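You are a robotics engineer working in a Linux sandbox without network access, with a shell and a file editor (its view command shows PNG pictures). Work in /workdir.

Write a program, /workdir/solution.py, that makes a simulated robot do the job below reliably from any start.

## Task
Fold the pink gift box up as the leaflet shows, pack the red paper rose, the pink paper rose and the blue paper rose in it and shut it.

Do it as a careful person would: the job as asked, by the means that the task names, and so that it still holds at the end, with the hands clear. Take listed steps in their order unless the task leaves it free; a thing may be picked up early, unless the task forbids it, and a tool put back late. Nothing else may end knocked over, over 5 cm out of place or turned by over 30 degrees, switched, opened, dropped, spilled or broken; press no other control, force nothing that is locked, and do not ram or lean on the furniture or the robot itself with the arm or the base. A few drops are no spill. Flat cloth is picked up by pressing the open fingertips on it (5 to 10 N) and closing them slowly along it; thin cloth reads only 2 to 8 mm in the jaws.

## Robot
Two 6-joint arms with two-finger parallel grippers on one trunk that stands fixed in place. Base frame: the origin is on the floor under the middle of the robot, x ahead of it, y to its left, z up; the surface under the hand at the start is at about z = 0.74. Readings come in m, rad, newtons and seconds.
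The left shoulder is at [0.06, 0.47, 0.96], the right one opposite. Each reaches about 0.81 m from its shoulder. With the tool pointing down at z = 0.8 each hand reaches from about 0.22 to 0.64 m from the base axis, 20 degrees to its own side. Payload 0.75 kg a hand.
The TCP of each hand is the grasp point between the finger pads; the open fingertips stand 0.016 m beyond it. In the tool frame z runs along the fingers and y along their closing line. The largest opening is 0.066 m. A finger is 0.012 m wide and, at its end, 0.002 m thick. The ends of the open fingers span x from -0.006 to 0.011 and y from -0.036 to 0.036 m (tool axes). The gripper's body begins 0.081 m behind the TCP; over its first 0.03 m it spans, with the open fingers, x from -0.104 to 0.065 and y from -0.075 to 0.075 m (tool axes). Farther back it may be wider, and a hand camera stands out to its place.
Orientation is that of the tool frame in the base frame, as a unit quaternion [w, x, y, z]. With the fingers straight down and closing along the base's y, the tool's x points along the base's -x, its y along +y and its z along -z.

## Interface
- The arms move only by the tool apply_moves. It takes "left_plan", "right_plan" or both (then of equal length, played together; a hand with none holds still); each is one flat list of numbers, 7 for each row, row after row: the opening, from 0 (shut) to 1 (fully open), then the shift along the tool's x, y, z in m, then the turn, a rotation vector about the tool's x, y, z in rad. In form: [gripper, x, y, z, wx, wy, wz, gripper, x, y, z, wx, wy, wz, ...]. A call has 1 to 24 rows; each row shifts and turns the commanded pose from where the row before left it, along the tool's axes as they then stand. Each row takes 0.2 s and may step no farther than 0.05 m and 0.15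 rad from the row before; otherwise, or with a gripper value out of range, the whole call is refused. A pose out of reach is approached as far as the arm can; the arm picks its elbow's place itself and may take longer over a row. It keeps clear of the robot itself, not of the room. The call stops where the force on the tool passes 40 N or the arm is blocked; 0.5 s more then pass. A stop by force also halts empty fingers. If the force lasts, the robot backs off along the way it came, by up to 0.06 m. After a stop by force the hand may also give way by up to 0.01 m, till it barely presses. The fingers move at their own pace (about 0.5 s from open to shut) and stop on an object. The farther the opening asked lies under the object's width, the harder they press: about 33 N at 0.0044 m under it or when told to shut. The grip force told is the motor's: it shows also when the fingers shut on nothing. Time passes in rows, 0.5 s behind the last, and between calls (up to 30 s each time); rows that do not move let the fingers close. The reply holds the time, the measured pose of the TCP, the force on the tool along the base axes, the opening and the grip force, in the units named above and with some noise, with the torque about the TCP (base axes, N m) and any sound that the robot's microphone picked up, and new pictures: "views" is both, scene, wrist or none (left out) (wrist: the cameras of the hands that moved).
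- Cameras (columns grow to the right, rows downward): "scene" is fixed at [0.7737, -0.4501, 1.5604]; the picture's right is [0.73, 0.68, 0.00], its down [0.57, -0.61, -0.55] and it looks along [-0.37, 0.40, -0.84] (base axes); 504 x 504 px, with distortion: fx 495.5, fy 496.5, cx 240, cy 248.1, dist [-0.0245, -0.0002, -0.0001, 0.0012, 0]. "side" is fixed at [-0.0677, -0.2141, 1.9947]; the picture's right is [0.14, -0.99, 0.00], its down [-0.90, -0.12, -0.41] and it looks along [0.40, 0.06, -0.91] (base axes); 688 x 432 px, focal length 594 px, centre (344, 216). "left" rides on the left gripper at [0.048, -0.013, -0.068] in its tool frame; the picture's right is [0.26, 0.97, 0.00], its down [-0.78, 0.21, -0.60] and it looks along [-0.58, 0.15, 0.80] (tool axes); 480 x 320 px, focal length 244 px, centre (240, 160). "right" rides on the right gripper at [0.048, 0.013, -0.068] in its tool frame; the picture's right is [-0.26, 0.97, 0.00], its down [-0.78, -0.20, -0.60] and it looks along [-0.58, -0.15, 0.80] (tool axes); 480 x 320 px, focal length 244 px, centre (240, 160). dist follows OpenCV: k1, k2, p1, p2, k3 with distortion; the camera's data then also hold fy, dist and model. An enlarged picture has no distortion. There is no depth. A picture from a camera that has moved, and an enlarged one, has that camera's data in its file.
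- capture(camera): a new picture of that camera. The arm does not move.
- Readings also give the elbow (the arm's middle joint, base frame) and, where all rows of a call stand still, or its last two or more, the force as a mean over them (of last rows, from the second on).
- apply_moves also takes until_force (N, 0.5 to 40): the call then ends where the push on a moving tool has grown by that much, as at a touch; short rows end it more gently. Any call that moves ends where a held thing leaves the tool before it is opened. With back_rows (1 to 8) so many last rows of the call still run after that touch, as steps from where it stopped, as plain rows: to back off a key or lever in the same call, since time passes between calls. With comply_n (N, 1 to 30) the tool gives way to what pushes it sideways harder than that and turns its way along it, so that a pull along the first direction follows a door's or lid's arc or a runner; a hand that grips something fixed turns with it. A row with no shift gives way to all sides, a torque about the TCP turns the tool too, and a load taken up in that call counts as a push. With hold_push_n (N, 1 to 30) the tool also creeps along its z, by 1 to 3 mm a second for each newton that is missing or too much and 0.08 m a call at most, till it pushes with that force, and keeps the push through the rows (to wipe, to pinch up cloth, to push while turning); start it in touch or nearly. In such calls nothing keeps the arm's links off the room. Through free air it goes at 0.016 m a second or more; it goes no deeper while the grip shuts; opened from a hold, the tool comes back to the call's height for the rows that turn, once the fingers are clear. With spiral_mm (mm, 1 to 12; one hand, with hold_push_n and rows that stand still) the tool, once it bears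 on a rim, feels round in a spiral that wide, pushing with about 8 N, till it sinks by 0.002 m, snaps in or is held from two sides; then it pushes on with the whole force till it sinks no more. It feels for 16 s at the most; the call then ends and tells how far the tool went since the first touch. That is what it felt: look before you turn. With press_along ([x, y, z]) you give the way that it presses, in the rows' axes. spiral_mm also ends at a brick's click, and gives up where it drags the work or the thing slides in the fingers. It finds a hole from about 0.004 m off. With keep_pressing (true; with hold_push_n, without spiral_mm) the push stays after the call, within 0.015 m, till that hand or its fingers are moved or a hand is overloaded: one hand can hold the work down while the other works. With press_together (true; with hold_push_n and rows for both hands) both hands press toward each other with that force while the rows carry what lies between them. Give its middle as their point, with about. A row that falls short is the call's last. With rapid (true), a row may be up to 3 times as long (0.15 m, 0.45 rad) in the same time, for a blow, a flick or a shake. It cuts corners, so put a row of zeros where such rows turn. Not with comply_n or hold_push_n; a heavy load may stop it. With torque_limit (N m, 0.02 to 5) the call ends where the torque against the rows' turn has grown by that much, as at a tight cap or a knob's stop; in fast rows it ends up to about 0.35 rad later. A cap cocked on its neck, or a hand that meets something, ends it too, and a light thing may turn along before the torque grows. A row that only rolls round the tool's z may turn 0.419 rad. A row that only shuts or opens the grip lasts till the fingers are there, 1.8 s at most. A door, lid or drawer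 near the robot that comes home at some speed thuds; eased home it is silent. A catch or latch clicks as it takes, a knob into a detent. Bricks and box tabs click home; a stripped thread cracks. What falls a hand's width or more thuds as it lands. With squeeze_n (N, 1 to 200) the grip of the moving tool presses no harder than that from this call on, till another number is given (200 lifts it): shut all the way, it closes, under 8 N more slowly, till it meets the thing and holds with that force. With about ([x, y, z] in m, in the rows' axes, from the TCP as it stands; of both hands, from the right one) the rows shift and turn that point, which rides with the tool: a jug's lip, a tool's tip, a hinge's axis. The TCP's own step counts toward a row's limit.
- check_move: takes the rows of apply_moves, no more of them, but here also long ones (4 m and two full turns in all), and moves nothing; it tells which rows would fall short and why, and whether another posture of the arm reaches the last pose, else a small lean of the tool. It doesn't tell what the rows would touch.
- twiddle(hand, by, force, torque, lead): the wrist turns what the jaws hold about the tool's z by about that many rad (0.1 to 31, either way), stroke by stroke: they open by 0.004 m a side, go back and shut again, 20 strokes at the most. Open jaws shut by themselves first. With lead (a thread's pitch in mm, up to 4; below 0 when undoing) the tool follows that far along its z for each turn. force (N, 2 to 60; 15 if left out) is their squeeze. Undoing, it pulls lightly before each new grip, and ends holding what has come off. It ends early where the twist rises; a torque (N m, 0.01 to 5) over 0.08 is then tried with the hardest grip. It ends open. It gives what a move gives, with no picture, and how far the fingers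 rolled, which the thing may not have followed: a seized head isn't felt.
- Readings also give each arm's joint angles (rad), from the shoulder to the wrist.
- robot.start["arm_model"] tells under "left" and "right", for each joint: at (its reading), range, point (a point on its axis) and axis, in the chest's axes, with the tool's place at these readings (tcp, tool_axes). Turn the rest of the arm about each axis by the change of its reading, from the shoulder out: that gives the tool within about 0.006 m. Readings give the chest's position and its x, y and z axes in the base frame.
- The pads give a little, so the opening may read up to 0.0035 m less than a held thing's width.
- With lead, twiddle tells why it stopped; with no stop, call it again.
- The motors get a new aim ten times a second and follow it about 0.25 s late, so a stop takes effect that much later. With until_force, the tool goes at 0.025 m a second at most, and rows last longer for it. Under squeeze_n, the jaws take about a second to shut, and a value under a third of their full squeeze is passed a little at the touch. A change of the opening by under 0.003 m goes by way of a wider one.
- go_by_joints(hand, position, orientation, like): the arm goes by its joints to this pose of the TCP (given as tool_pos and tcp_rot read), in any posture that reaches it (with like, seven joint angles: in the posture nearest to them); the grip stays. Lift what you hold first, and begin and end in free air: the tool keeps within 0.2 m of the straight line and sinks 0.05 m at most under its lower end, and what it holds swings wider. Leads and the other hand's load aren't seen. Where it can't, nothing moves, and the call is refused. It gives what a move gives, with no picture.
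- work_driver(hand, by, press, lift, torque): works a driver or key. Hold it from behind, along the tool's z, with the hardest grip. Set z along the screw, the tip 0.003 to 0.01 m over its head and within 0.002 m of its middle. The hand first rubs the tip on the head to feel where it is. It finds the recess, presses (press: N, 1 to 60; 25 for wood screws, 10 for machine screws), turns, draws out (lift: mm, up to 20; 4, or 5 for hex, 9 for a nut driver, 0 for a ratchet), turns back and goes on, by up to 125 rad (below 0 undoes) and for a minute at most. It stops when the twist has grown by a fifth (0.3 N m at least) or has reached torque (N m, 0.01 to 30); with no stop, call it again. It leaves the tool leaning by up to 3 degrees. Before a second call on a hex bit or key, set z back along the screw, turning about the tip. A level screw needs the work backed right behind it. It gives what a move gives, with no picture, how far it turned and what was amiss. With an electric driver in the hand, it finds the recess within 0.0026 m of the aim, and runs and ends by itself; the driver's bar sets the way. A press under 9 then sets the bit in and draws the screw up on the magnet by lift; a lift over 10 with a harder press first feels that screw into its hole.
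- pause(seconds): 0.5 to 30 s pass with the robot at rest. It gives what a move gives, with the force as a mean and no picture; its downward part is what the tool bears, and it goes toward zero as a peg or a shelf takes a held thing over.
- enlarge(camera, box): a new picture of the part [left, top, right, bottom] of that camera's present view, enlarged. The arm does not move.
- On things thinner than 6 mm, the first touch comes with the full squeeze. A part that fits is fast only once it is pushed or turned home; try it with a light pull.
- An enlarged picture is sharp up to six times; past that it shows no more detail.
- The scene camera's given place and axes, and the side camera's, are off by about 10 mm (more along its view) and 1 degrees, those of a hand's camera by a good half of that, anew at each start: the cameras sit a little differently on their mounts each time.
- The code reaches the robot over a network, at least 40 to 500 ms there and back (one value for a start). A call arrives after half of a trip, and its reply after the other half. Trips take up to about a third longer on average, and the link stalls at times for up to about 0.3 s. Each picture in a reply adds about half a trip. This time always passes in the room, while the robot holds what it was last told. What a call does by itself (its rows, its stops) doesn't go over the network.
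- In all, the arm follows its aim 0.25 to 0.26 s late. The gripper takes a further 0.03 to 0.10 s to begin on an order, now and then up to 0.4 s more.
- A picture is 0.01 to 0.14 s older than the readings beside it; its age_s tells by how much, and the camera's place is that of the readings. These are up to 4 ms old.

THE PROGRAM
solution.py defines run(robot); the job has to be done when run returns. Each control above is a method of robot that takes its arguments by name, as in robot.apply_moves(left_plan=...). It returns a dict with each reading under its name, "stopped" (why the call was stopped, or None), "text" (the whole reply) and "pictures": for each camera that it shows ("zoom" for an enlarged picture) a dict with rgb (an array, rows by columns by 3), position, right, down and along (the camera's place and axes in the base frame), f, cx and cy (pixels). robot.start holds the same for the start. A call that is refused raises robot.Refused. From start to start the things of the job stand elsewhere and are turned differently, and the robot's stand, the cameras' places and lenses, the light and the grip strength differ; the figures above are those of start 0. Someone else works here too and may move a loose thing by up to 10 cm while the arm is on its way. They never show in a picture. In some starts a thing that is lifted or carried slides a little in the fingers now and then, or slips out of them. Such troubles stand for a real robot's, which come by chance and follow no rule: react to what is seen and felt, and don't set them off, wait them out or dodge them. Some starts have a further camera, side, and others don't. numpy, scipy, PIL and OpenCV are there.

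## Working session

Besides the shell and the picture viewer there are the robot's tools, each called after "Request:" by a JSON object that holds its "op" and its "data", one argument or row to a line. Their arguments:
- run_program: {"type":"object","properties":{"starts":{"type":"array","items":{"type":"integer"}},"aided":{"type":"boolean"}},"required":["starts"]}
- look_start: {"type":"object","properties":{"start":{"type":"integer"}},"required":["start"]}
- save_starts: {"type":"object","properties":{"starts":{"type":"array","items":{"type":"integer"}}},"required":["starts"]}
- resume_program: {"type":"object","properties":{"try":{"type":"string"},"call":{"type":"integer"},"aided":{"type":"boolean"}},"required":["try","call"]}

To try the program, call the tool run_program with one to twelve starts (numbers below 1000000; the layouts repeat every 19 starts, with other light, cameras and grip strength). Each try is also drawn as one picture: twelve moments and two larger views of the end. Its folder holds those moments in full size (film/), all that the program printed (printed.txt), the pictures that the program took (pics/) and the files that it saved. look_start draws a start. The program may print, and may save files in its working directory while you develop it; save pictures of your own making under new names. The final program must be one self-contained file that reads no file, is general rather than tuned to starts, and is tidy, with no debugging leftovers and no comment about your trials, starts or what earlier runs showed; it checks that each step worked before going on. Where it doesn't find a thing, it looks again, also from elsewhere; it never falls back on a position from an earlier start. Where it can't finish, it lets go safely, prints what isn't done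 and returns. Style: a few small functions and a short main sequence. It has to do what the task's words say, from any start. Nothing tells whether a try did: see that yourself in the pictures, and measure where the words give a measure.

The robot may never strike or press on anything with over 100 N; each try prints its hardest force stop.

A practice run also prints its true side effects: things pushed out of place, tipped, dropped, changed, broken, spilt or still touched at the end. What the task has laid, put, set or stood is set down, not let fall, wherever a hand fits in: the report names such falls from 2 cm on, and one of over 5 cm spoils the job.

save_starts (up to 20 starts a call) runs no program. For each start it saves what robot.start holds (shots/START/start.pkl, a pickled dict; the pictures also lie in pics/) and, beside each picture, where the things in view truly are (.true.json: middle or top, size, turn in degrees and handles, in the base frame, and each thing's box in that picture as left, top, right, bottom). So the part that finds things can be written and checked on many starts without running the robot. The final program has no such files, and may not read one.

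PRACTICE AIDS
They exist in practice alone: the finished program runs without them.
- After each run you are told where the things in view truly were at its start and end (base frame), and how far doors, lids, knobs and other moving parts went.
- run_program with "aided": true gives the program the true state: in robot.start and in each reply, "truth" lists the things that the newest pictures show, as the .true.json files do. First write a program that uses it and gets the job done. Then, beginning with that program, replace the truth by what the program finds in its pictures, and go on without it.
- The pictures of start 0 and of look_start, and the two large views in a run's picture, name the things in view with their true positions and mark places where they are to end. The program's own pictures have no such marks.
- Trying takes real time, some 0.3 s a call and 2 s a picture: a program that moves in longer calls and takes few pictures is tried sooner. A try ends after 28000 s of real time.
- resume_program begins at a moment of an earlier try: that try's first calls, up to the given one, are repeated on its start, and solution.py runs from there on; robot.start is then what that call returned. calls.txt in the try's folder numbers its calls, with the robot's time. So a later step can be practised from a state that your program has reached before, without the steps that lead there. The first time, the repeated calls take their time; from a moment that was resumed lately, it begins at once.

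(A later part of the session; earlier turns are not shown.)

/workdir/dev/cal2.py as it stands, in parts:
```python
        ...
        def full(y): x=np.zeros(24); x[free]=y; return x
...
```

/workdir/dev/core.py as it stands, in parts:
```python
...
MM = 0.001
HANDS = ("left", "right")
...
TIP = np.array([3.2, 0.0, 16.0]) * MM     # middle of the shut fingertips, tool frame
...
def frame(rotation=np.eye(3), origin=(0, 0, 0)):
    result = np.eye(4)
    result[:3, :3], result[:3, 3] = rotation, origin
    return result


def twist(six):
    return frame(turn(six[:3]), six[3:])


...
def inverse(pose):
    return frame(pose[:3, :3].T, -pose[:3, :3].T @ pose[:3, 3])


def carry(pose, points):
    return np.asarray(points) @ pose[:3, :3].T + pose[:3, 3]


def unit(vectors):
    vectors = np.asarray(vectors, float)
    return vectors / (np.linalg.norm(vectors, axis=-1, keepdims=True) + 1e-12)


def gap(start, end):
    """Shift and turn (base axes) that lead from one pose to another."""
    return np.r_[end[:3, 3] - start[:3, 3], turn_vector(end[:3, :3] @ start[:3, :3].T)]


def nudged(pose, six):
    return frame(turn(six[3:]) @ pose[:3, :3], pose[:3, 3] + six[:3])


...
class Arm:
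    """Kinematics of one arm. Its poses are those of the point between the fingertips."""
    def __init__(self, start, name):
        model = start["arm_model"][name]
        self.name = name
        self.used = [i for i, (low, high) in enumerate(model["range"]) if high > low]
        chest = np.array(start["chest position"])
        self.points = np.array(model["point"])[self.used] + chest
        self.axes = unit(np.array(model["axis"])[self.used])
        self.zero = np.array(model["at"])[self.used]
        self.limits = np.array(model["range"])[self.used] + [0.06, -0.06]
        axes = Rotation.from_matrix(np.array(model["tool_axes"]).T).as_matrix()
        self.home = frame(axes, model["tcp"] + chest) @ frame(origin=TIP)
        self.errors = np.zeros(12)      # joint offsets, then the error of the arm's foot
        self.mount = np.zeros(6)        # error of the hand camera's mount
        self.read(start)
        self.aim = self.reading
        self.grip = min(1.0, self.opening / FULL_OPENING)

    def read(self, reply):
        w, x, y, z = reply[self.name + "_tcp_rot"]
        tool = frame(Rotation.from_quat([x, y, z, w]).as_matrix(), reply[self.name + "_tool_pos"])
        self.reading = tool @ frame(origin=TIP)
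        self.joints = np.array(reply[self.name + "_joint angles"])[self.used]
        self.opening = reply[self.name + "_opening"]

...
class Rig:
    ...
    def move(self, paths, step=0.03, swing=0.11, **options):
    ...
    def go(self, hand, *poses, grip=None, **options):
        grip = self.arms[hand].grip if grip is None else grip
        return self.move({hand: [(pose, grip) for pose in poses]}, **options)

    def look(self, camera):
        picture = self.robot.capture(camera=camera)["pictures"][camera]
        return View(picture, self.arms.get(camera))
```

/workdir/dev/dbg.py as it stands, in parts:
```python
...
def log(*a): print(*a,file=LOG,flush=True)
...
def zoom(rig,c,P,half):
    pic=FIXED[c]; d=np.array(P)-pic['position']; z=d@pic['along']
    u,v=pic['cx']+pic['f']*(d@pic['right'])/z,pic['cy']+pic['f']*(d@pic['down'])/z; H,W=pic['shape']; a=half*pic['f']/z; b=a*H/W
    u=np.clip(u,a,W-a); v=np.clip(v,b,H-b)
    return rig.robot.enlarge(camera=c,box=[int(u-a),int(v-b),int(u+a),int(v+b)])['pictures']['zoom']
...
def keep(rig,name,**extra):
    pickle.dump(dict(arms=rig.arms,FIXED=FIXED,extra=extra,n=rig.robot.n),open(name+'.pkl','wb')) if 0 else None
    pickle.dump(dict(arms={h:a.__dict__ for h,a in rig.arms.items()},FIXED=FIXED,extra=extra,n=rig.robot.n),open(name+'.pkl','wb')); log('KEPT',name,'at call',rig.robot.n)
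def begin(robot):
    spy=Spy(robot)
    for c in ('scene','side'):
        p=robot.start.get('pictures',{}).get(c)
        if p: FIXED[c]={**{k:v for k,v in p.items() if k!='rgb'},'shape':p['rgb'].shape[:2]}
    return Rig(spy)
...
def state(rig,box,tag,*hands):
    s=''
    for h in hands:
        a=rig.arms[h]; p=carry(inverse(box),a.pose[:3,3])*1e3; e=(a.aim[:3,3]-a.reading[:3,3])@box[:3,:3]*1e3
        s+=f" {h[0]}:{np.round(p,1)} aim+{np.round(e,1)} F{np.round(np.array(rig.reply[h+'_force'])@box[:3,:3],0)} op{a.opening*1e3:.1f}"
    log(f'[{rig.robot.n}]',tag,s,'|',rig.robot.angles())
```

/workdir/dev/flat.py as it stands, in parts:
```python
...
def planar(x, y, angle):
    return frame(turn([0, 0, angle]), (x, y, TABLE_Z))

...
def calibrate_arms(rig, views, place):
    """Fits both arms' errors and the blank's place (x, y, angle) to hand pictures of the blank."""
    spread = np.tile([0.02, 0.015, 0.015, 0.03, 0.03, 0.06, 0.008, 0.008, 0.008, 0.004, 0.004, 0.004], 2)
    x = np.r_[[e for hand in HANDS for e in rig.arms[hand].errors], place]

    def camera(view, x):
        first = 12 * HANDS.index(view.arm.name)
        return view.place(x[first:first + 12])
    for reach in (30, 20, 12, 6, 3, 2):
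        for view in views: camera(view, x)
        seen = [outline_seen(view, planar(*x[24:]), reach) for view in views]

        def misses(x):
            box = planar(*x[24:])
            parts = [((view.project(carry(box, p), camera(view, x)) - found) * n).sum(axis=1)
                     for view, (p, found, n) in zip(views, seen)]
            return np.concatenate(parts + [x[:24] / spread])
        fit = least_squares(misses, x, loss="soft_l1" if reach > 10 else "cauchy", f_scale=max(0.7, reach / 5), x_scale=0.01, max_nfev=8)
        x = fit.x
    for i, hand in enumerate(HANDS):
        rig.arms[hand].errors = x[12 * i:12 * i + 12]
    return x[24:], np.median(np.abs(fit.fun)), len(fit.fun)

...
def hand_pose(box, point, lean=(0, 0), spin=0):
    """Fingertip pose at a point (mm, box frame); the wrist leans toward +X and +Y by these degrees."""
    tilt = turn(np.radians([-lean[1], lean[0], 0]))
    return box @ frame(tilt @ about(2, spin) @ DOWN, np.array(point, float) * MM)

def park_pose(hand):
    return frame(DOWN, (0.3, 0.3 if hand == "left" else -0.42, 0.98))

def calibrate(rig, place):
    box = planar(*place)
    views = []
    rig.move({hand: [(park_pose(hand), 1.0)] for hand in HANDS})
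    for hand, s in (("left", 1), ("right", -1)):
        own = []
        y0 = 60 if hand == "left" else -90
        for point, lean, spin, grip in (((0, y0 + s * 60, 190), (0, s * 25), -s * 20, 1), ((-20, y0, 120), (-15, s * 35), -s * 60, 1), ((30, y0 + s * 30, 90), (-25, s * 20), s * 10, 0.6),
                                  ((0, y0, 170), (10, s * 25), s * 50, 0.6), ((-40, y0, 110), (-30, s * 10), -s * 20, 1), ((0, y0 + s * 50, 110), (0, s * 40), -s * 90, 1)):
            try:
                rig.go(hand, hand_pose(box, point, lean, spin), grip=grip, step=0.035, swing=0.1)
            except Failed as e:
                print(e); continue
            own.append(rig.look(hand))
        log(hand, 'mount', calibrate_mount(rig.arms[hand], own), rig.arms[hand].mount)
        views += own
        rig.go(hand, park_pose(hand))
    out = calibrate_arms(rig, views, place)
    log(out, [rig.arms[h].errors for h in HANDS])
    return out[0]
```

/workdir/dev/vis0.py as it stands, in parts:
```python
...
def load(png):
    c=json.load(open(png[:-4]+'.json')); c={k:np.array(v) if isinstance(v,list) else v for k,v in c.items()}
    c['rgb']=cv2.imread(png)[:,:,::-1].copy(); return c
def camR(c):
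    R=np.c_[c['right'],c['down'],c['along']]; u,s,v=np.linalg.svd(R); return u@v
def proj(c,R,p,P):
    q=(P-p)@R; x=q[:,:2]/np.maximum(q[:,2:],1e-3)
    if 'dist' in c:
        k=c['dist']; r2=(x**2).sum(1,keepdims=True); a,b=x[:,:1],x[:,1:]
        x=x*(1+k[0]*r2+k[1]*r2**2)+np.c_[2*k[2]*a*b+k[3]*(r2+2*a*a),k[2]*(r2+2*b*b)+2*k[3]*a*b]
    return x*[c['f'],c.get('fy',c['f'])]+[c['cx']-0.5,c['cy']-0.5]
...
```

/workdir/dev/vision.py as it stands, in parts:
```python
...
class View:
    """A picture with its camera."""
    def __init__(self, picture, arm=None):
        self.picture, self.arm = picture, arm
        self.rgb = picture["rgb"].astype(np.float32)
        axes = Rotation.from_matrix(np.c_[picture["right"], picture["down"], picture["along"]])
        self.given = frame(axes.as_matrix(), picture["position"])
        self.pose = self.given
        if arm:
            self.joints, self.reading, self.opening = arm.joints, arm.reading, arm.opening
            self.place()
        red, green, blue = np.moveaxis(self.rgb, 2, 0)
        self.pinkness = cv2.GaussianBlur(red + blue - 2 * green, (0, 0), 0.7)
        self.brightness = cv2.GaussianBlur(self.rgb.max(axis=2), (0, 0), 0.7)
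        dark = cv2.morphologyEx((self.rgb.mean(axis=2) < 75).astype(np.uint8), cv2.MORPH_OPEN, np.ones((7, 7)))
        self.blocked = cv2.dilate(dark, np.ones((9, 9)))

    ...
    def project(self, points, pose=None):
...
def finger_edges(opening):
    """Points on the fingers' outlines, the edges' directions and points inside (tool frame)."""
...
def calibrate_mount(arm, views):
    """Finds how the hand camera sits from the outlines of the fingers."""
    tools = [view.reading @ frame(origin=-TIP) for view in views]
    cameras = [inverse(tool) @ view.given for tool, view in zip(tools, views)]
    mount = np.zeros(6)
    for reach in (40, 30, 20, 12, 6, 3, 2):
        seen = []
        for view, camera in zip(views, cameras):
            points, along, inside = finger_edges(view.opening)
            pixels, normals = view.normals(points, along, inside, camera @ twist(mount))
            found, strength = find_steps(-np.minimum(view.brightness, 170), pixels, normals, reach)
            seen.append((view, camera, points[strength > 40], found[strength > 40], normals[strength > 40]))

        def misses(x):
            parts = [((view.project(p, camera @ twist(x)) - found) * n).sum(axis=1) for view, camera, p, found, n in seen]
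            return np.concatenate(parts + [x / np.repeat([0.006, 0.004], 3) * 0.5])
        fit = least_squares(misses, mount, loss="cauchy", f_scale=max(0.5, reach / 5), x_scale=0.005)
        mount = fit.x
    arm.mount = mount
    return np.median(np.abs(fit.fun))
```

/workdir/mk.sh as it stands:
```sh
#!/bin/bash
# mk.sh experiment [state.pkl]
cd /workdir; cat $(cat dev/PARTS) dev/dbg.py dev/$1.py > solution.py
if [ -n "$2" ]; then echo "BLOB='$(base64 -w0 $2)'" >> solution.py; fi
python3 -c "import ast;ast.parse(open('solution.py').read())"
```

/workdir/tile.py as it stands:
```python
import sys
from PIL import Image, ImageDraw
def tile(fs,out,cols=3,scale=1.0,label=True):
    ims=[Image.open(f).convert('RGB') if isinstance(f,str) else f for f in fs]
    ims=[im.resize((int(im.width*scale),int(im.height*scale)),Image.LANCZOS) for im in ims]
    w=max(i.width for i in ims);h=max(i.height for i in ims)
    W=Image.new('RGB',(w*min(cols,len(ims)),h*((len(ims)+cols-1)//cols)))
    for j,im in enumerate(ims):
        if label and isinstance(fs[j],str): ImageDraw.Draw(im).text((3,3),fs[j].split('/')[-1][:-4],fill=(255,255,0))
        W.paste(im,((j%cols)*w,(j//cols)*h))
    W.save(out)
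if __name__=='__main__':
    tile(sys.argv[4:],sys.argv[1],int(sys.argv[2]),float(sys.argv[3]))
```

```bash
cd /workdir; R=$(ls -d runs/* | tail -1); echo $R; cat $R/log.txt;  python3 tile.py tmp/a.png 4 0.7 $(ls $R/pics/*.png | tail -n +5)
```

```text
runs/006_start8
left mount 0.9101358214117512 [-0.0006  0.007  -0.0021 -0.0009  0.0012  0.0013]
   call 25 ["right hand out of reach, approached as far as the arm can: row 8 (row 8: the arm can't take that pose from this posture; short by 0.005 m and 0.07 rad)"]
right mount 0.7882224221226488 [ 0.0038  0.0392  0.0123 -0.0071 -0.0042 -0.0058]
(array([ 0.377 , -0.0727, -0.1452]), np.float64(0.26182850737925034), 1028) [array([-0.0055, -0.017 ,  0.0316, -0.0272, -0.0062, -0.0467, -0.0001, -0.0044,  0.0008,  0.0002, -0.0084, -0.0021]), array([-0.0017,  0.0552, -0.0283,  0.0132,  0.0115, -0.0728,  0.0036, -0.0358, -0.0002, -0.0002,  0.0009,  0.0041])]
t 40.068028688430786 True /workdir/runs/006_start8
   call 28 ["right hand out of reach, approached as far as the arm can: row 16 (row 16: the arm would meet the robot's body; short by 0.022 m and 0.035 rad)"]
KEPT s0 at call 28
[29] z10  l:[-1.  39.3 13.8] aim+[ 1.   0.8 -1.4] F[-5.  5.  2.] op0.1 |  box=[0.371, -0.074, 0.741],170.0,0
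[30] z5  l:[-0.8 38.8  8.5] aim+[ 0.8  1.2 -1.1] F[-5.  5.  4.] op0.1 |  box=[0.371, -0.074, 0.741],170.0,0
[31] z2  l:[ 0.5 37.2  8.6] aim+[-0.5  2.8 -4.2] F[-5.  3.  3.] op0.1 |  box=[0.372, -0.075, 0.741],170.0,0
[32] z0  l:[ 1.4 36.5  8.7] aim+[-1.4  3.4 -6.3] F[-6.  5.  8.] op0.1 |  box=[0.372, -0.076, 0.741],170.0,0
[33] z-2  l:[ 2.2 35.4  8.3] aim+[-2.1  4.6 -7.9] F[-5.  5.  9.] op0.1 |  box=[0.373, -0.077, 0.741],170.0,0
[34] z-4  l:[ 2.4 35.1  8.3] aim+[ -2.4   4.9 -10. ] F[-5.  6. 10.] op0.1 |  box=[0.373, -0.077, 0.741],170.0,0
[35] z-6  l:[ 3.5 33.8  8.3] aim+[ -3.4   6.2 -12. ] F[-6.  6. 14.] op0.1 |  box=[0.374, -0.079, 0.741],170.0,0
[36] z-9  l:[ 4.4 32.7  8.1] aim+[ -4.3   7.3 -14.9] F[-7.  7. 16.] op0.1 |  box=[0.374, -0.08, 0.741],170.0,0
   call 37 ["right hand out of reach, approached as far as the arm can: row 1 (row 1: the arm would meet the robot's body; short by 0.01 m and 0.0 rad)"]
[37] z10  l:[ 4.6 32.5  8.1] aim+[ -4.5   7.5 -14.9] F[-7.  8. 16.] op0.1 r:[-127.8  -44.6   42.5] aim+[0. 0. 0.] F[ 0. -3.  2.] op0.1 |  box=[0.374, -0.08, 0.741],170.0,0
   call 38 ["right hand out of reach, approached as far as the arm can: row 1 (row 1: the arm would meet the robot's body; short by 0.019 m and 0.0 rad)"]
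[38] z5  l:[ 4.7 32.4  8.1] aim+[ -4.6   7.6 -14.9] F[-6.  8. 16.] op0.1 r:[-127.8  -44.3   42.5] aim+[0. 0. 0.] F[-1. -4.  2.] op0.1 |  box=[0.375, -0.08, 0.741],170.0,0
   call 39 ["right hand out of reach, approached as far as the arm can: row 1 (row 1: the arm would meet the robot's body; short by 0.022 m and 0.0 rad)"]
[39] z2  l:[ 4.7 32.3  8.1] aim+[ -4.7   7.7 -14.9] F[-6.  7. 14.] op0.1 r:[-127.8  -44.1   42.5] aim+[0. 0. 0.] F[-1. -2.  2.] op0.1 |  box=[0.375, -0.081, 0.741],170.0,0
   call 40 ["right hand out of reach, approached as far as the arm can: row 1 (row 1: the arm would meet the robot's body; short by 0.022 m and 0.0 rad)"]
[40] z0  l:[ 4.8 32.2  8.1] aim+[ -4.8   7.8 -14.9] F[-6.  6. 15.] op0.1 r:[-127.9  -44.1   42.7] aim+[0. 0. 0.] F[-1. -3.  2.] op0.1 |  box=[0.375, -0.081, 0.741],170.0,0
   call 41 ["right hand out of reach, approached as far as the arm can: row 1 (row 1: the arm would meet the robot's body; short by 0.024 m and 0.0 rad)"]
[41] z-2  l:[ 4.8 32.   8.3] aim+[ -4.7   8.  -15.1] F[-5.  7. 14.] op0.1 r:[-128.3  -43.4   42.1] aim+[0. 0. 0.] F[ 1. -3.  2.] op0.1 |  box=[0.375, -0.081, 0.741],170.0,0
   call 42 ["right hand out of reach, approached as far as the arm can: row 1 (row 1: the arm would meet the robot's body; short by 0.025 m and 0.0 rad)"]
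[42] z-4  l:[ 4.9 31.9  8.3] aim+[ -4.9   8.1 -15.1] F[-7.  7. 14.] op0.1 r:[-128.8  -42.8   42. ] aim+[0. 0. 0.] F[ 1. -3.  1.] op0.1 |  box=[0.375, -0.081, 0.741],170.0,0
   call 43 ["right hand out of reach, approached as far as the arm can: row 1 (row 1: the arm would meet the robot's body; short by 0.024 m and 0.0 rad)"]
[43] z-6  l:[ 4.9 31.8  8.3] aim+[ -4.9   8.2 -15.1] F[-5.  6. 14.] op0.1 r:[-128.8  -42.7   42. ] aim+[0. 0. 0.] F[-0. -2.  1.] op0.1 |  box=[0.375, -0.081, 0.741],170.0,0
```

View /workdir/tmp/a.png

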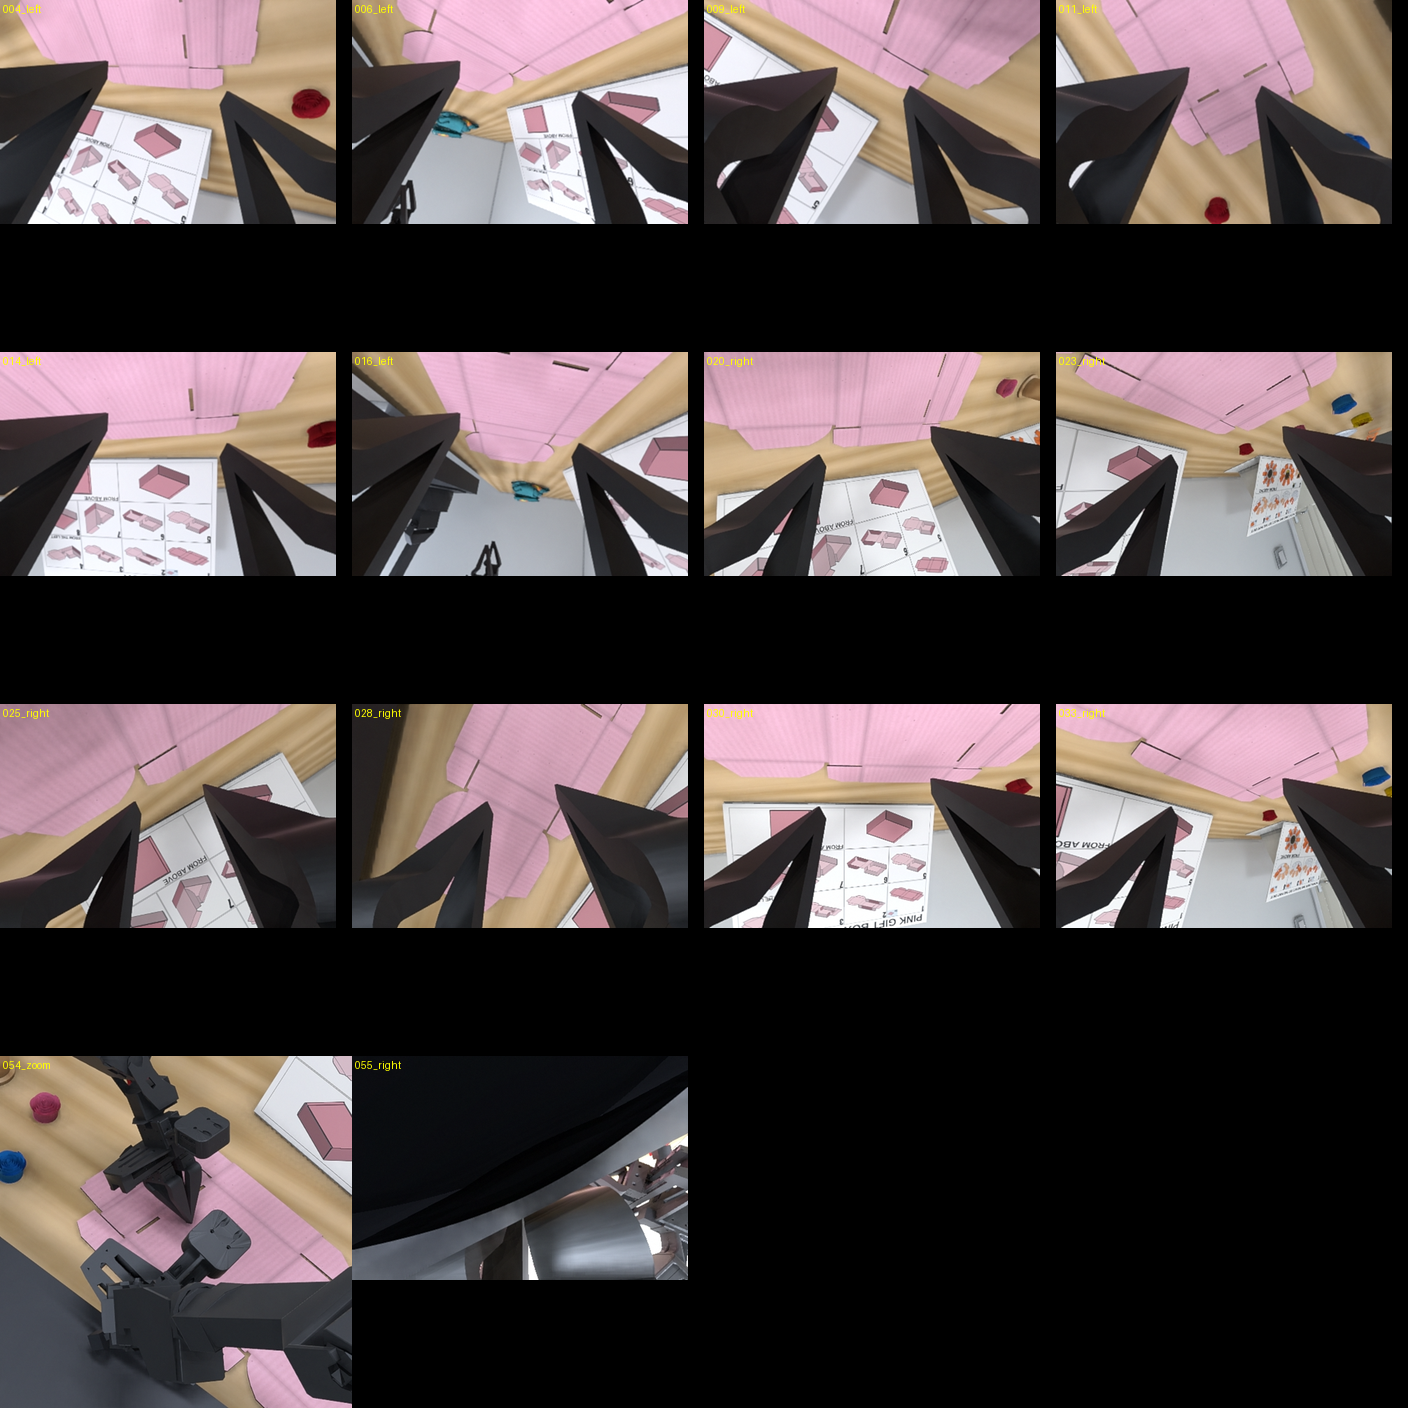

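```bash
cd /workdir/dev; cat > ortho.py <<'EOF'
from vis0 import *
import sys
from PIL import Image, ImageDraw
sys.path.insert(0,'/workdir'); import tile
def ortho(c,z,res=0.003):
    xs=np.arange(0.8,0.05,-res); ys=np.arange(0.55,-0.65,-res); X,Y=np.meshgrid(xs,ys,indexing='ij')
    uv=proj(c,camR(c),c['position'],np.c_[X.ravel(),Y.ravel(),np.full(X.size,z)]).reshape(*X.shape,2).astype(np.float32)
    im=cv2.remap(c['rgb'],uv[...,0],uv[...,1],cv2.INTER_LINEAR)
    for x in np.arange(0.1,0.8,0.1): cv2.line(im,(0,int((0.8-x)/res)),(12,int((0.8-x)/res)),(0,255,0)); cv2.line(im,(390,int((0.8-x)/res)),(400,int((0.8-x)/res)),(0,255,0))
    cv2.line(im,(int(.55/res),240),(int(.55/res),250),(0,255,0))
    return im
ims=[]
for i in range(19):
    s=pickle.load(open(f'../shots/{i}/start.pkl','rb')); g=None
    for c in ['scene','side','left','right']:
        for t in json.load(open(f'../shots/{i}/pics/000_{c}.true.json'))['things']:
            if t['name']=='glue applicator': g=t['centre']
    print(i,g,s['pictures']['side']['position'],s['pictures']['scene']['position'],s['left_tool_pos'],s['right_tool_pos'])
    im=Image.fromarray(ortho(s['pictures']['side'],0.74)); ImageDraw.Draw(im).text((20,3),str(i),fill=(255,0,0)); ims.append(im)
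ims.append(Image.fromarray(ortho(pickle.load(open(f'../shots/0/start.pkl','rb'))['pictures']['side'],0.833)))
tile.tile(ims,'../tmp/a.png',4)
EOF
python3 ortho.py
```

```text
0 [0.47, 0.225, 0.804] [-0.0677 -0.2141  1.9947] [ 0.7737 -0.4501  1.5604] [0.3404, 0.0929, 1.0388] [0.378, -0.1753, 0.9715]
1 [0.52, 0.275, 0.804] [0.3918 0.5281 1.5419] [ 0.8214 -0.5062  1.5194] [0.3634, 0.2047, 0.978] [0.3272, -0.1313, 1.0196]
2 [0.52, 0.275, 0.804] [ 0.1781 -0.0754  1.7892] [ 0.1609 -0.8417  1.3564] [0.3601, 0.2111, 0.9861] [0.3337, -0.1134, 1.0135]
3 [0.47, 0.325, 0.804] [ 0.2107 -0.0509  1.7445] [ 0.2102 -0.6691  1.517 ] [0.3683, 0.1965, 0.9742] [0.3342, -0.1113, 1.0232]
4 [0.42, 0.175, 0.804] [-0.059   0.0007  2.0331] [-0.0083 -0.734   1.4535] [0.345, 0.0693, 1.006] [0.3736, -0.1858, 1.0181]
5 [0.42, 0.375, 0.804] [ 0.5382 -0.0229  1.7034] [-0.0911  0.4335  1.5552] [0.3797, 0.3955, 1.0041] [0.2883, 0.0087, 1.0451]
6 [0.42, 0.275, 0.804] [ 0.204  -0.3549  1.6869] [ 0.0929 -1.0535  1.5132] [0.3715, 0.2685, 1.0178] [0.3457, -0.0678, 0.9664]
7 [0.42, 0.325, 0.804] [ 0.3546 -0.2443  2.0932] [ 0.178  -0.7617  1.3605] [0.4121, 0.2649, 1.0388] [0.2868, -0.0314, 1.052]
8 [0.42, 0.325, 0.804] [-0.0085  0.1242  2.0456] [-0.1531 -0.3217  1.5583] [0.3974, 0.2668, 0.9833] [0.3319, -0.1184, 1.0041]
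9 [0.47, 0.325, 0.804] [-0.0165 -0.2891  2.081 ] [ 0.1571 -0.6059  1.5753] [0.4501, 0.3591, 1.0032] [0.3492, -0.0435, 0.9802]
10 [0.47, 0.225, 0.804] [ 0.4461 -0.2623  1.7409] [ 0.2814 -1.1464  1.5665] [0.339, 0.0988, 1.0082] [0.372, -0.1869, 0.9779]
11 [0.42, 0.275, 0.804] [ 0.4572 -0.1354  1.7279] [ 0.217  -0.7357  1.4033] [0.3899, 0.1479, 0.9787] [0.2724, -0.0945, 1.0553]
12 [0.47, 0.225, 0.804] [ 0.1867 -0.1477  1.7262] [0.0129 0.4043 1.5196] [0.3772, 0.2497, 0.9819] [0.2794, -0.0716, 1.0388]
13 [0.42, 0.275, 0.804] [ 0.0536 -0.0776  1.6784] [-0.3617  0.6038  1.5133] [0.3581, 0.2142, 1.0243] [0.3206, -0.1477, 1.0525]
14 [0.47, 0.325, 0.804] [-0.068   0.0654  2.0273] [ 0.161  -0.536   1.5832] [0.4184, 0.2699, 0.9713] [0.3465, -0.0631, 1.0078]
15 [0.47, 0.275, 0.804] [ 0.5313 -0.1214  1.7033] [-0.0164 -0.9737  1.5914] [0.3349, 0.111, 1.004] [0.321, -0.1468, 1.0204]
16 [0.42, 0.275, 0.804] [ 0.0658 -0.0414  1.6602] [ 0.2289 -0.6836  1.4127] [0.3837, 0.1638, 0.98] [0.2751, -0.0865, 1.0536]
17 [0.47, 0.175, 0.804] [ 0.436  -0.2621  1.7689] [-0.0003  0.2125  1.5403] [0.3487, 0.0464, 1.0023] [0.3566, -0.2165, 0.9977]
18 [0.52, 0.325, 0.804] [ 0.5289 -0.2374  1.7406] [-0.0445  0.3899  1.4598] [0.3552, 0.2632, 1.0489] [0.3462, -0.0618, 0.97]
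```

View /workdir/tmp/a.png

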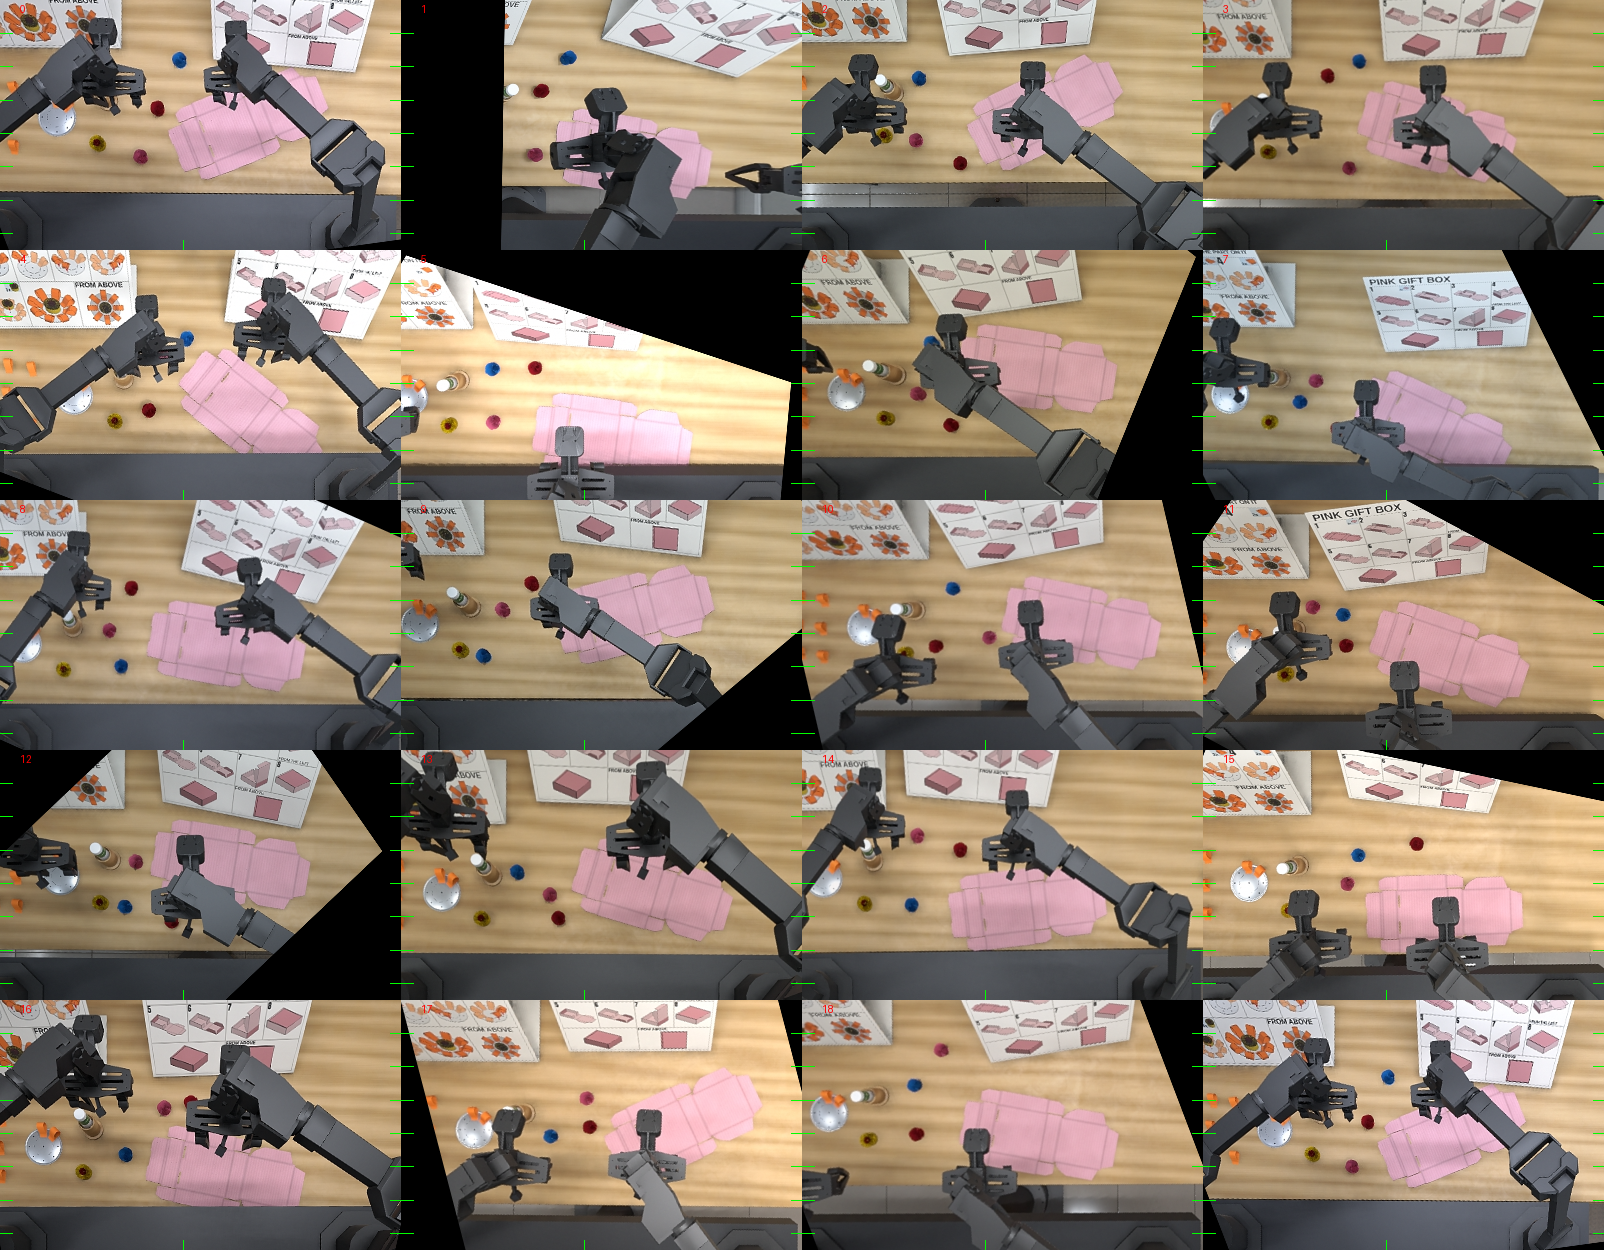

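```bash
cd /workdir
cat > dev/t1.py <<'EOF'
import sys,glob,json
exec(open('core.py').read()+open('vision.py').read()+open('flat.py').read())
from vis0 import load
import pickle
np.set_printoptions(precision=4,suppress=True,linewidth=200)
s=pickle.load(open('../shots/8/start.pkl','rb'))
ims=[]
for h in HANDS:
    arm=Arm(s,h); cam0=inverse(arm.reading)@View(s['pictures'][h]).given
    v=View(s['pictures'][h],arm); print(h,calibrate_mount(arm,[v]),arm.mount)
    for f,op in zip(sorted(glob.glob(f'../runs/006_start8/pics/*_{h}.png'))[1:4],(.066,.066,.0396)):
        c=load(f); v=View(c); tool=v.given@inverse(cam0)@frame(origin=-TIP)
        P,_,_=finger_edges(op); uv=v.project(carry(tool,P),v.given@twist(arm.mount))
        im=cv2.resize(c['rgb'],None,fx=2,fy=2)
        for u in uv: cv2.circle(im,(int(u[0]*2+1),int(u[1]*2+1)),1,(0,255,0),-1)
        ims.append(im[100:450,150:800])
from PIL import Image
sys.path.insert(0,'/workdir'); import tile
tile.tile([Image.fromarray(i) for i in ims[1:3]+ims[4:]],'/workdir/tmp/a.png',2)
EOF
cd dev; python3 t1.py
```

```text
left 0.11895209376271207 [ 0.0027  0.0002 -0.0014 -0.0001  0.0015 -0.0002]
right 0.12840456026419114 [ 0.0035 -0.0043  0.012  -0.0025 -0.0041 -0.0053]
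```

View /workdir/tmp/a.png

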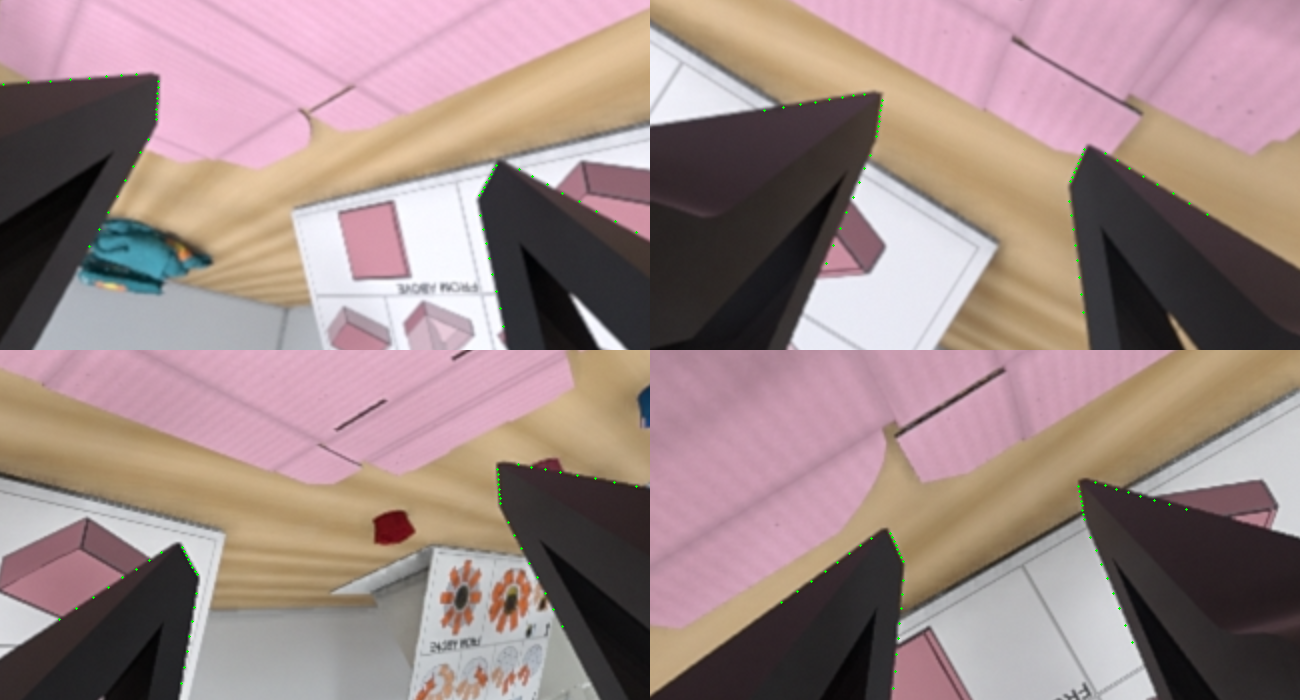

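```bash
cd /workdir; python3 - <<'EOF'
import re
p='dev/core.py'; s=open(p).read()
s=s.replace("""        self.aim = self.reading
""","""        self.aim = self.reading
        self.camera = inverse(self.reading) @ camera_frame(start["pictures"][name])
""")
s=s.replace('''def nudged(''','''def camera_frame(picture):
    axes = Rotation.from_matrix(np.c_[picture["right"], picture["down"], picture["along"]])
    return frame(axes.as_matrix(), picture["position"])


def nudged(''')
open(p,'w').write(s)
p='dev/vision.py'; s=open(p).read()
s=s.replace('''        axes = Rotation.from_matrix(np.c_[picture["right"], picture["down"], picture["along"]])
        self.given = frame(axes.as_matrix(), picture["position"])
        self.pose = self.given
''','''        self.pose = self.given = camera_frame(picture)
''')
s=s.replace("self.joints, self.reading, self.opening = arm.joints, arm.reading, arm.opening","self.joints, self.opening = arm.joints, arm.opening")
s=s.replace('''    tools = [view.reading @ frame(origin=-TIP) for view in views]
    cameras = [inverse(tool) @ view.given for tool, view in zip(tools, views)]
''','''    camera = frame(origin=TIP) @ arm.camera
''').replace("for view, camera in zip(views, cameras):","for view in views:").replace("seen.append((view, camera, ","seen.append((view, ").replace("for view, camera, p, found, n in seen","for view, p, found, n in seen")
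open(p,'w').write(s)
p='dev/flat.py'; s=open(p).read()
a=s.index('def calibrate(rig')
s=s[:a]+'''def viewing_pose(arm, box, point, distance, lean, spin):
    """Pose from which the hand camera sees a point (mm, box frame) just above the fingertips."""
    pose = hand_pose(box, point, lean, spin)
    spot = carry(arm.camera, unit([0, -0.3, 1]) * distance * MM)
    return pose @ frame(origin=-spot)

def calibrate(rig, place):
    box = planar(*place)
    views = []
    rig.move({hand: [(park_pose(hand), 1.0)] for hand in HANDS})
    for hand, s in (("left", 1), ("right", -1)):
        own = []
        arm = rig.arms[hand]
        y0 = 30 if hand == "left" else -90
        for point, d, lean, spin in (((0, y0, 0), 330, (15, s * 10), 0), ((0, y0, 0), 260, (0, s * 20), -s * 90), ((0, y0 + s * 40, 0), 200, (0, s * 35), -s * 60),
                                  ((0, y0, 0), 240, (-10, s * 25), -s * 150), ((20, y0, 0), 220, (25, s * 25), -s * 20), ((0, y0, 0), 260, (0, s * 40), s * 70), ((0, y0, 0), 240, (0, 0), s * 40)):
            try:
                rig.go(hand, viewing_pose(arm, box, point, d, lean, spin), grip=1, step=0.035, swing=0.1)
            except Failed as e:
                log(e); continue
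            own.append(rig.look(hand)); log('creep',gap(arm.reading@arm.camera,own[-1].given)*1e3)
        log(hand, 'mount', calibrate_mount(rig.arms[hand], own), rig.arms[hand].mount)
        views += own
        rig.go(hand, park_pose(hand))
    out = calibrate_arms(rig, views, place)
    log(out, [rig.arms[h].errors for h in HANDS])
    return out[0]
'''
open(p,'w').write(s)
EOF
cat > dev/e3.py <<'EOF'
def run(robot):
    rig=begin(robot); t=time.time()
    place=calibrate(rig,rig.robot.place()); log('t',time.time()-t)
    box=planar(*place)
    H=lambda p,l,s: hand_pose(box,p,l,s)
    rig.move({'left':[(H((30,20,60),(0,35),-90),0)],'right':[(H((-128,-20,60),(0,-20),90),0)]})
    keep(rig,'s0',place=place)
    for z in (6,3,0,-4,-10):
        rig.go('left',H((30,20,z+2.5),(0,35),-90)); state(rig,box,f'z{z}','left')
    for z in (10,5,2,0,-2):
        rig.go('right',H((-128,-20,z),(0,-20),90)); state(rig,box,f'z{z}','right')
    for x in (-122,-118,-114):
        rig.go('right',H((x,-20,-1),(0,-20),90)); state(rig,box,f'x{x}','right')
    zoom(rig,'scene',carry(box,[-0.05,0,0.03]),0.13)
    for a in (10,20,30,45,60,75,90):
        r=42; rig.go('right',H((-71.5-r*np.cos(np.radians(a)),-20,r*np.sin(np.radians(a))-1),(0,-20),90)); state(rig,box,f'a{a}','right')
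        if a in (20,45,90): zoom(rig,'scene',carry(box,[-0.05,0,0.03]),0.13)
EOF
./mk.sh e3; cat > show.sh <<'EOF'
#!/bin/bash
# show.sh [n last pics] [cols] [scale] [grep pattern]
cd /workdir; R=$(ls -d runs/* | tail -1); echo $R; cat $R/log.txt; grep -A12 Traceback $R/printed.txt
if [ "${1:-0}" != 0 ]; then python3 tile.py tmp/a.png ${2:-4} ${3:-0.75} $(ls $R/pics/*.png | grep -E "${4:-.}" | tail -n $1); fi
EOF
chmod +x show.sh
```

```text
(no output)
```

Request:
{"op": "run_program", "data": {
  "starts": [8],
  "aided": true
}}

```text
start 8: the program ran to its end; ended at 81 s after 50 calls; force stops 0; side effects: gift is still touched; picture: runs/007_start8/film.png
truly, at the start (base frame, m): pink gift box middle [0.371, -0.074, 0.741], turned 170.0 degrees; paper rose middle [0.531, 0.149, 0.753], turned -80.0 degrees; pink gift box inside top [0.371, -0.075, 0.743], turned 170.0 degrees; paper rose middle [0.406, 0.214, 0.754], turned 23.0 degrees; paper rose middle [0.299, 0.179, 0.754], turned -28.0 degrees; glue applicator middle [0.42, 0.325, 0.804], turned -90.0 degrees; fringed pompom middle [0.29, 0.35, 0.751], turned 90.0 degrees; pink gift box back wall middle [0.354, -0.171, 0.741], turned to -0.0 degrees (shut 90.0, open 0.0); pink gift box right back ear middle [0.263, -0.154, 0.741], turned to 0.0 degrees (shut 90.0, open 0.0); pink gift box right side middle [0.279, -0.058, 0.741], turned to 0.0 degrees (shut 90.0, open 0.0); pink gift box left back ear middle [0.446, -0.186, 0.741], turned to 0.0 degrees (shut 90.0, open 0.0); pink gift box left side middle [0.463, -0.09, 0.741], turned to 0.0 degrees (shut 90.0, open 0.0); pink gift box lid middle [0.338, -0.262, 0.741], turned to 0.0 degrees (shut 90.0, open 0.0);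 pink gift box right lid wing middle [0.255, -0.25, 0.741], turned to 0.0 degrees (shut 90.0, open 0.0); pink gift box front wall middle [0.388, 0.023, 0.741], turned to -0.0 degrees (shut 90.0, open 0.0); dotted tin lid middle [0.375, 0.475, 0.752], turned -90.0 degrees
truly, at the end (base frame, m): pink gift box middle [0.374, -0.08, 0.741], turned 170.0 degrees; paper rose middle [0.531, 0.149, 0.753], turned -80.0 degrees; pink gift box inside top [0.374, -0.081, 0.743], turned 170.0 degrees; paper rose middle [0.406, 0.214, 0.754], turned 23.0 degrees; paper rose middle [0.299, 0.179, 0.754], turned -28.0 degrees; pink gift box right side middle [0.283, -0.063, 0.742], turned to 0.0 degrees (shut 90.0, open 0.0); pink gift box left side middle [0.466, -0.096, 0.741], turned to 0.0 degrees (shut 90.0, open 0.0); pink gift box front wall middle [0.392, 0.017, 0.741], turned to 0.0 degrees (shut 90.0, open 0.0); pink gift box right back ear middle [0.266, -0.159, 0.742], turned to 0.1 degrees (shut 90.0, open 0.0); pink gift box left front ear middle [0.484, 0.003, 0.742], turned to 0.0 degrees (shut 90.0, open 0.0); pink gift box wall top middle [0.396, 0.042, 0.742], turned to -0.0 degrees (shut 90.0, open 0.0); pink gift box back wall middle [0.357, -0.176, 0.741], turned to 0.0 degrees (shut 90.0, open 0.0); pink gift box inner wall middle [0.4, 0.066, 0.742], turned to -0.0 degrees (shut 90.0, open 0.0); pink gift box right front ear middle [0.301, 0.035, 0.742], turned to 0.0 degrees (shut 90.0, open 0.0); pink gift box left back ear middle [0.449, -0.192, 0.742], turned to 0.0 degrees (shut 90.0, open 0.0); pink gift box right lid wing middle [0.258, -0.256, 0.742], turned to -0.0 degrees (shut 90.0, open 0.0)
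truly, parts that move: pink gift box back wall turns from 90 (shut) to 0 (open) degrees: -0 at the start, -0 to -0 on the way, 0 at the end; pink gift box right back ear turns from 90 (shut) to 0 (open) degrees: 0 at the start, 0 to 0.1 on the way, 0.1 at the end; pink gift box right side turns from 90 (shut) to 0 (open) degrees: 0 at the start, 0 to 0 on the way, 0 at the end; pink gift box left back ear turns from 90 (shut) to 0 (open) degrees: 0 at the start, 0 to 0 on the way, 0 at the end; pink gift box left side turns from 90 (shut) to 0 (open) degrees: 0 at the start, 0 to 0 on the way, 0 at the end; pink gift box lid turns from 90 (shut) to 0 (open) degrees: 0 at the start, 0 to 0 on the way, 0 at the end; pink gift box right lid wing turns from 90 (shut) to 0 (open) degrees: 0 at the start, 0 to 0 on the way, -0 at the end; pink gift box front wall turns from 90 (shut) to 0 (open) degrees: -0 at the start, -0 to -0 on the way, 0 at the end
```

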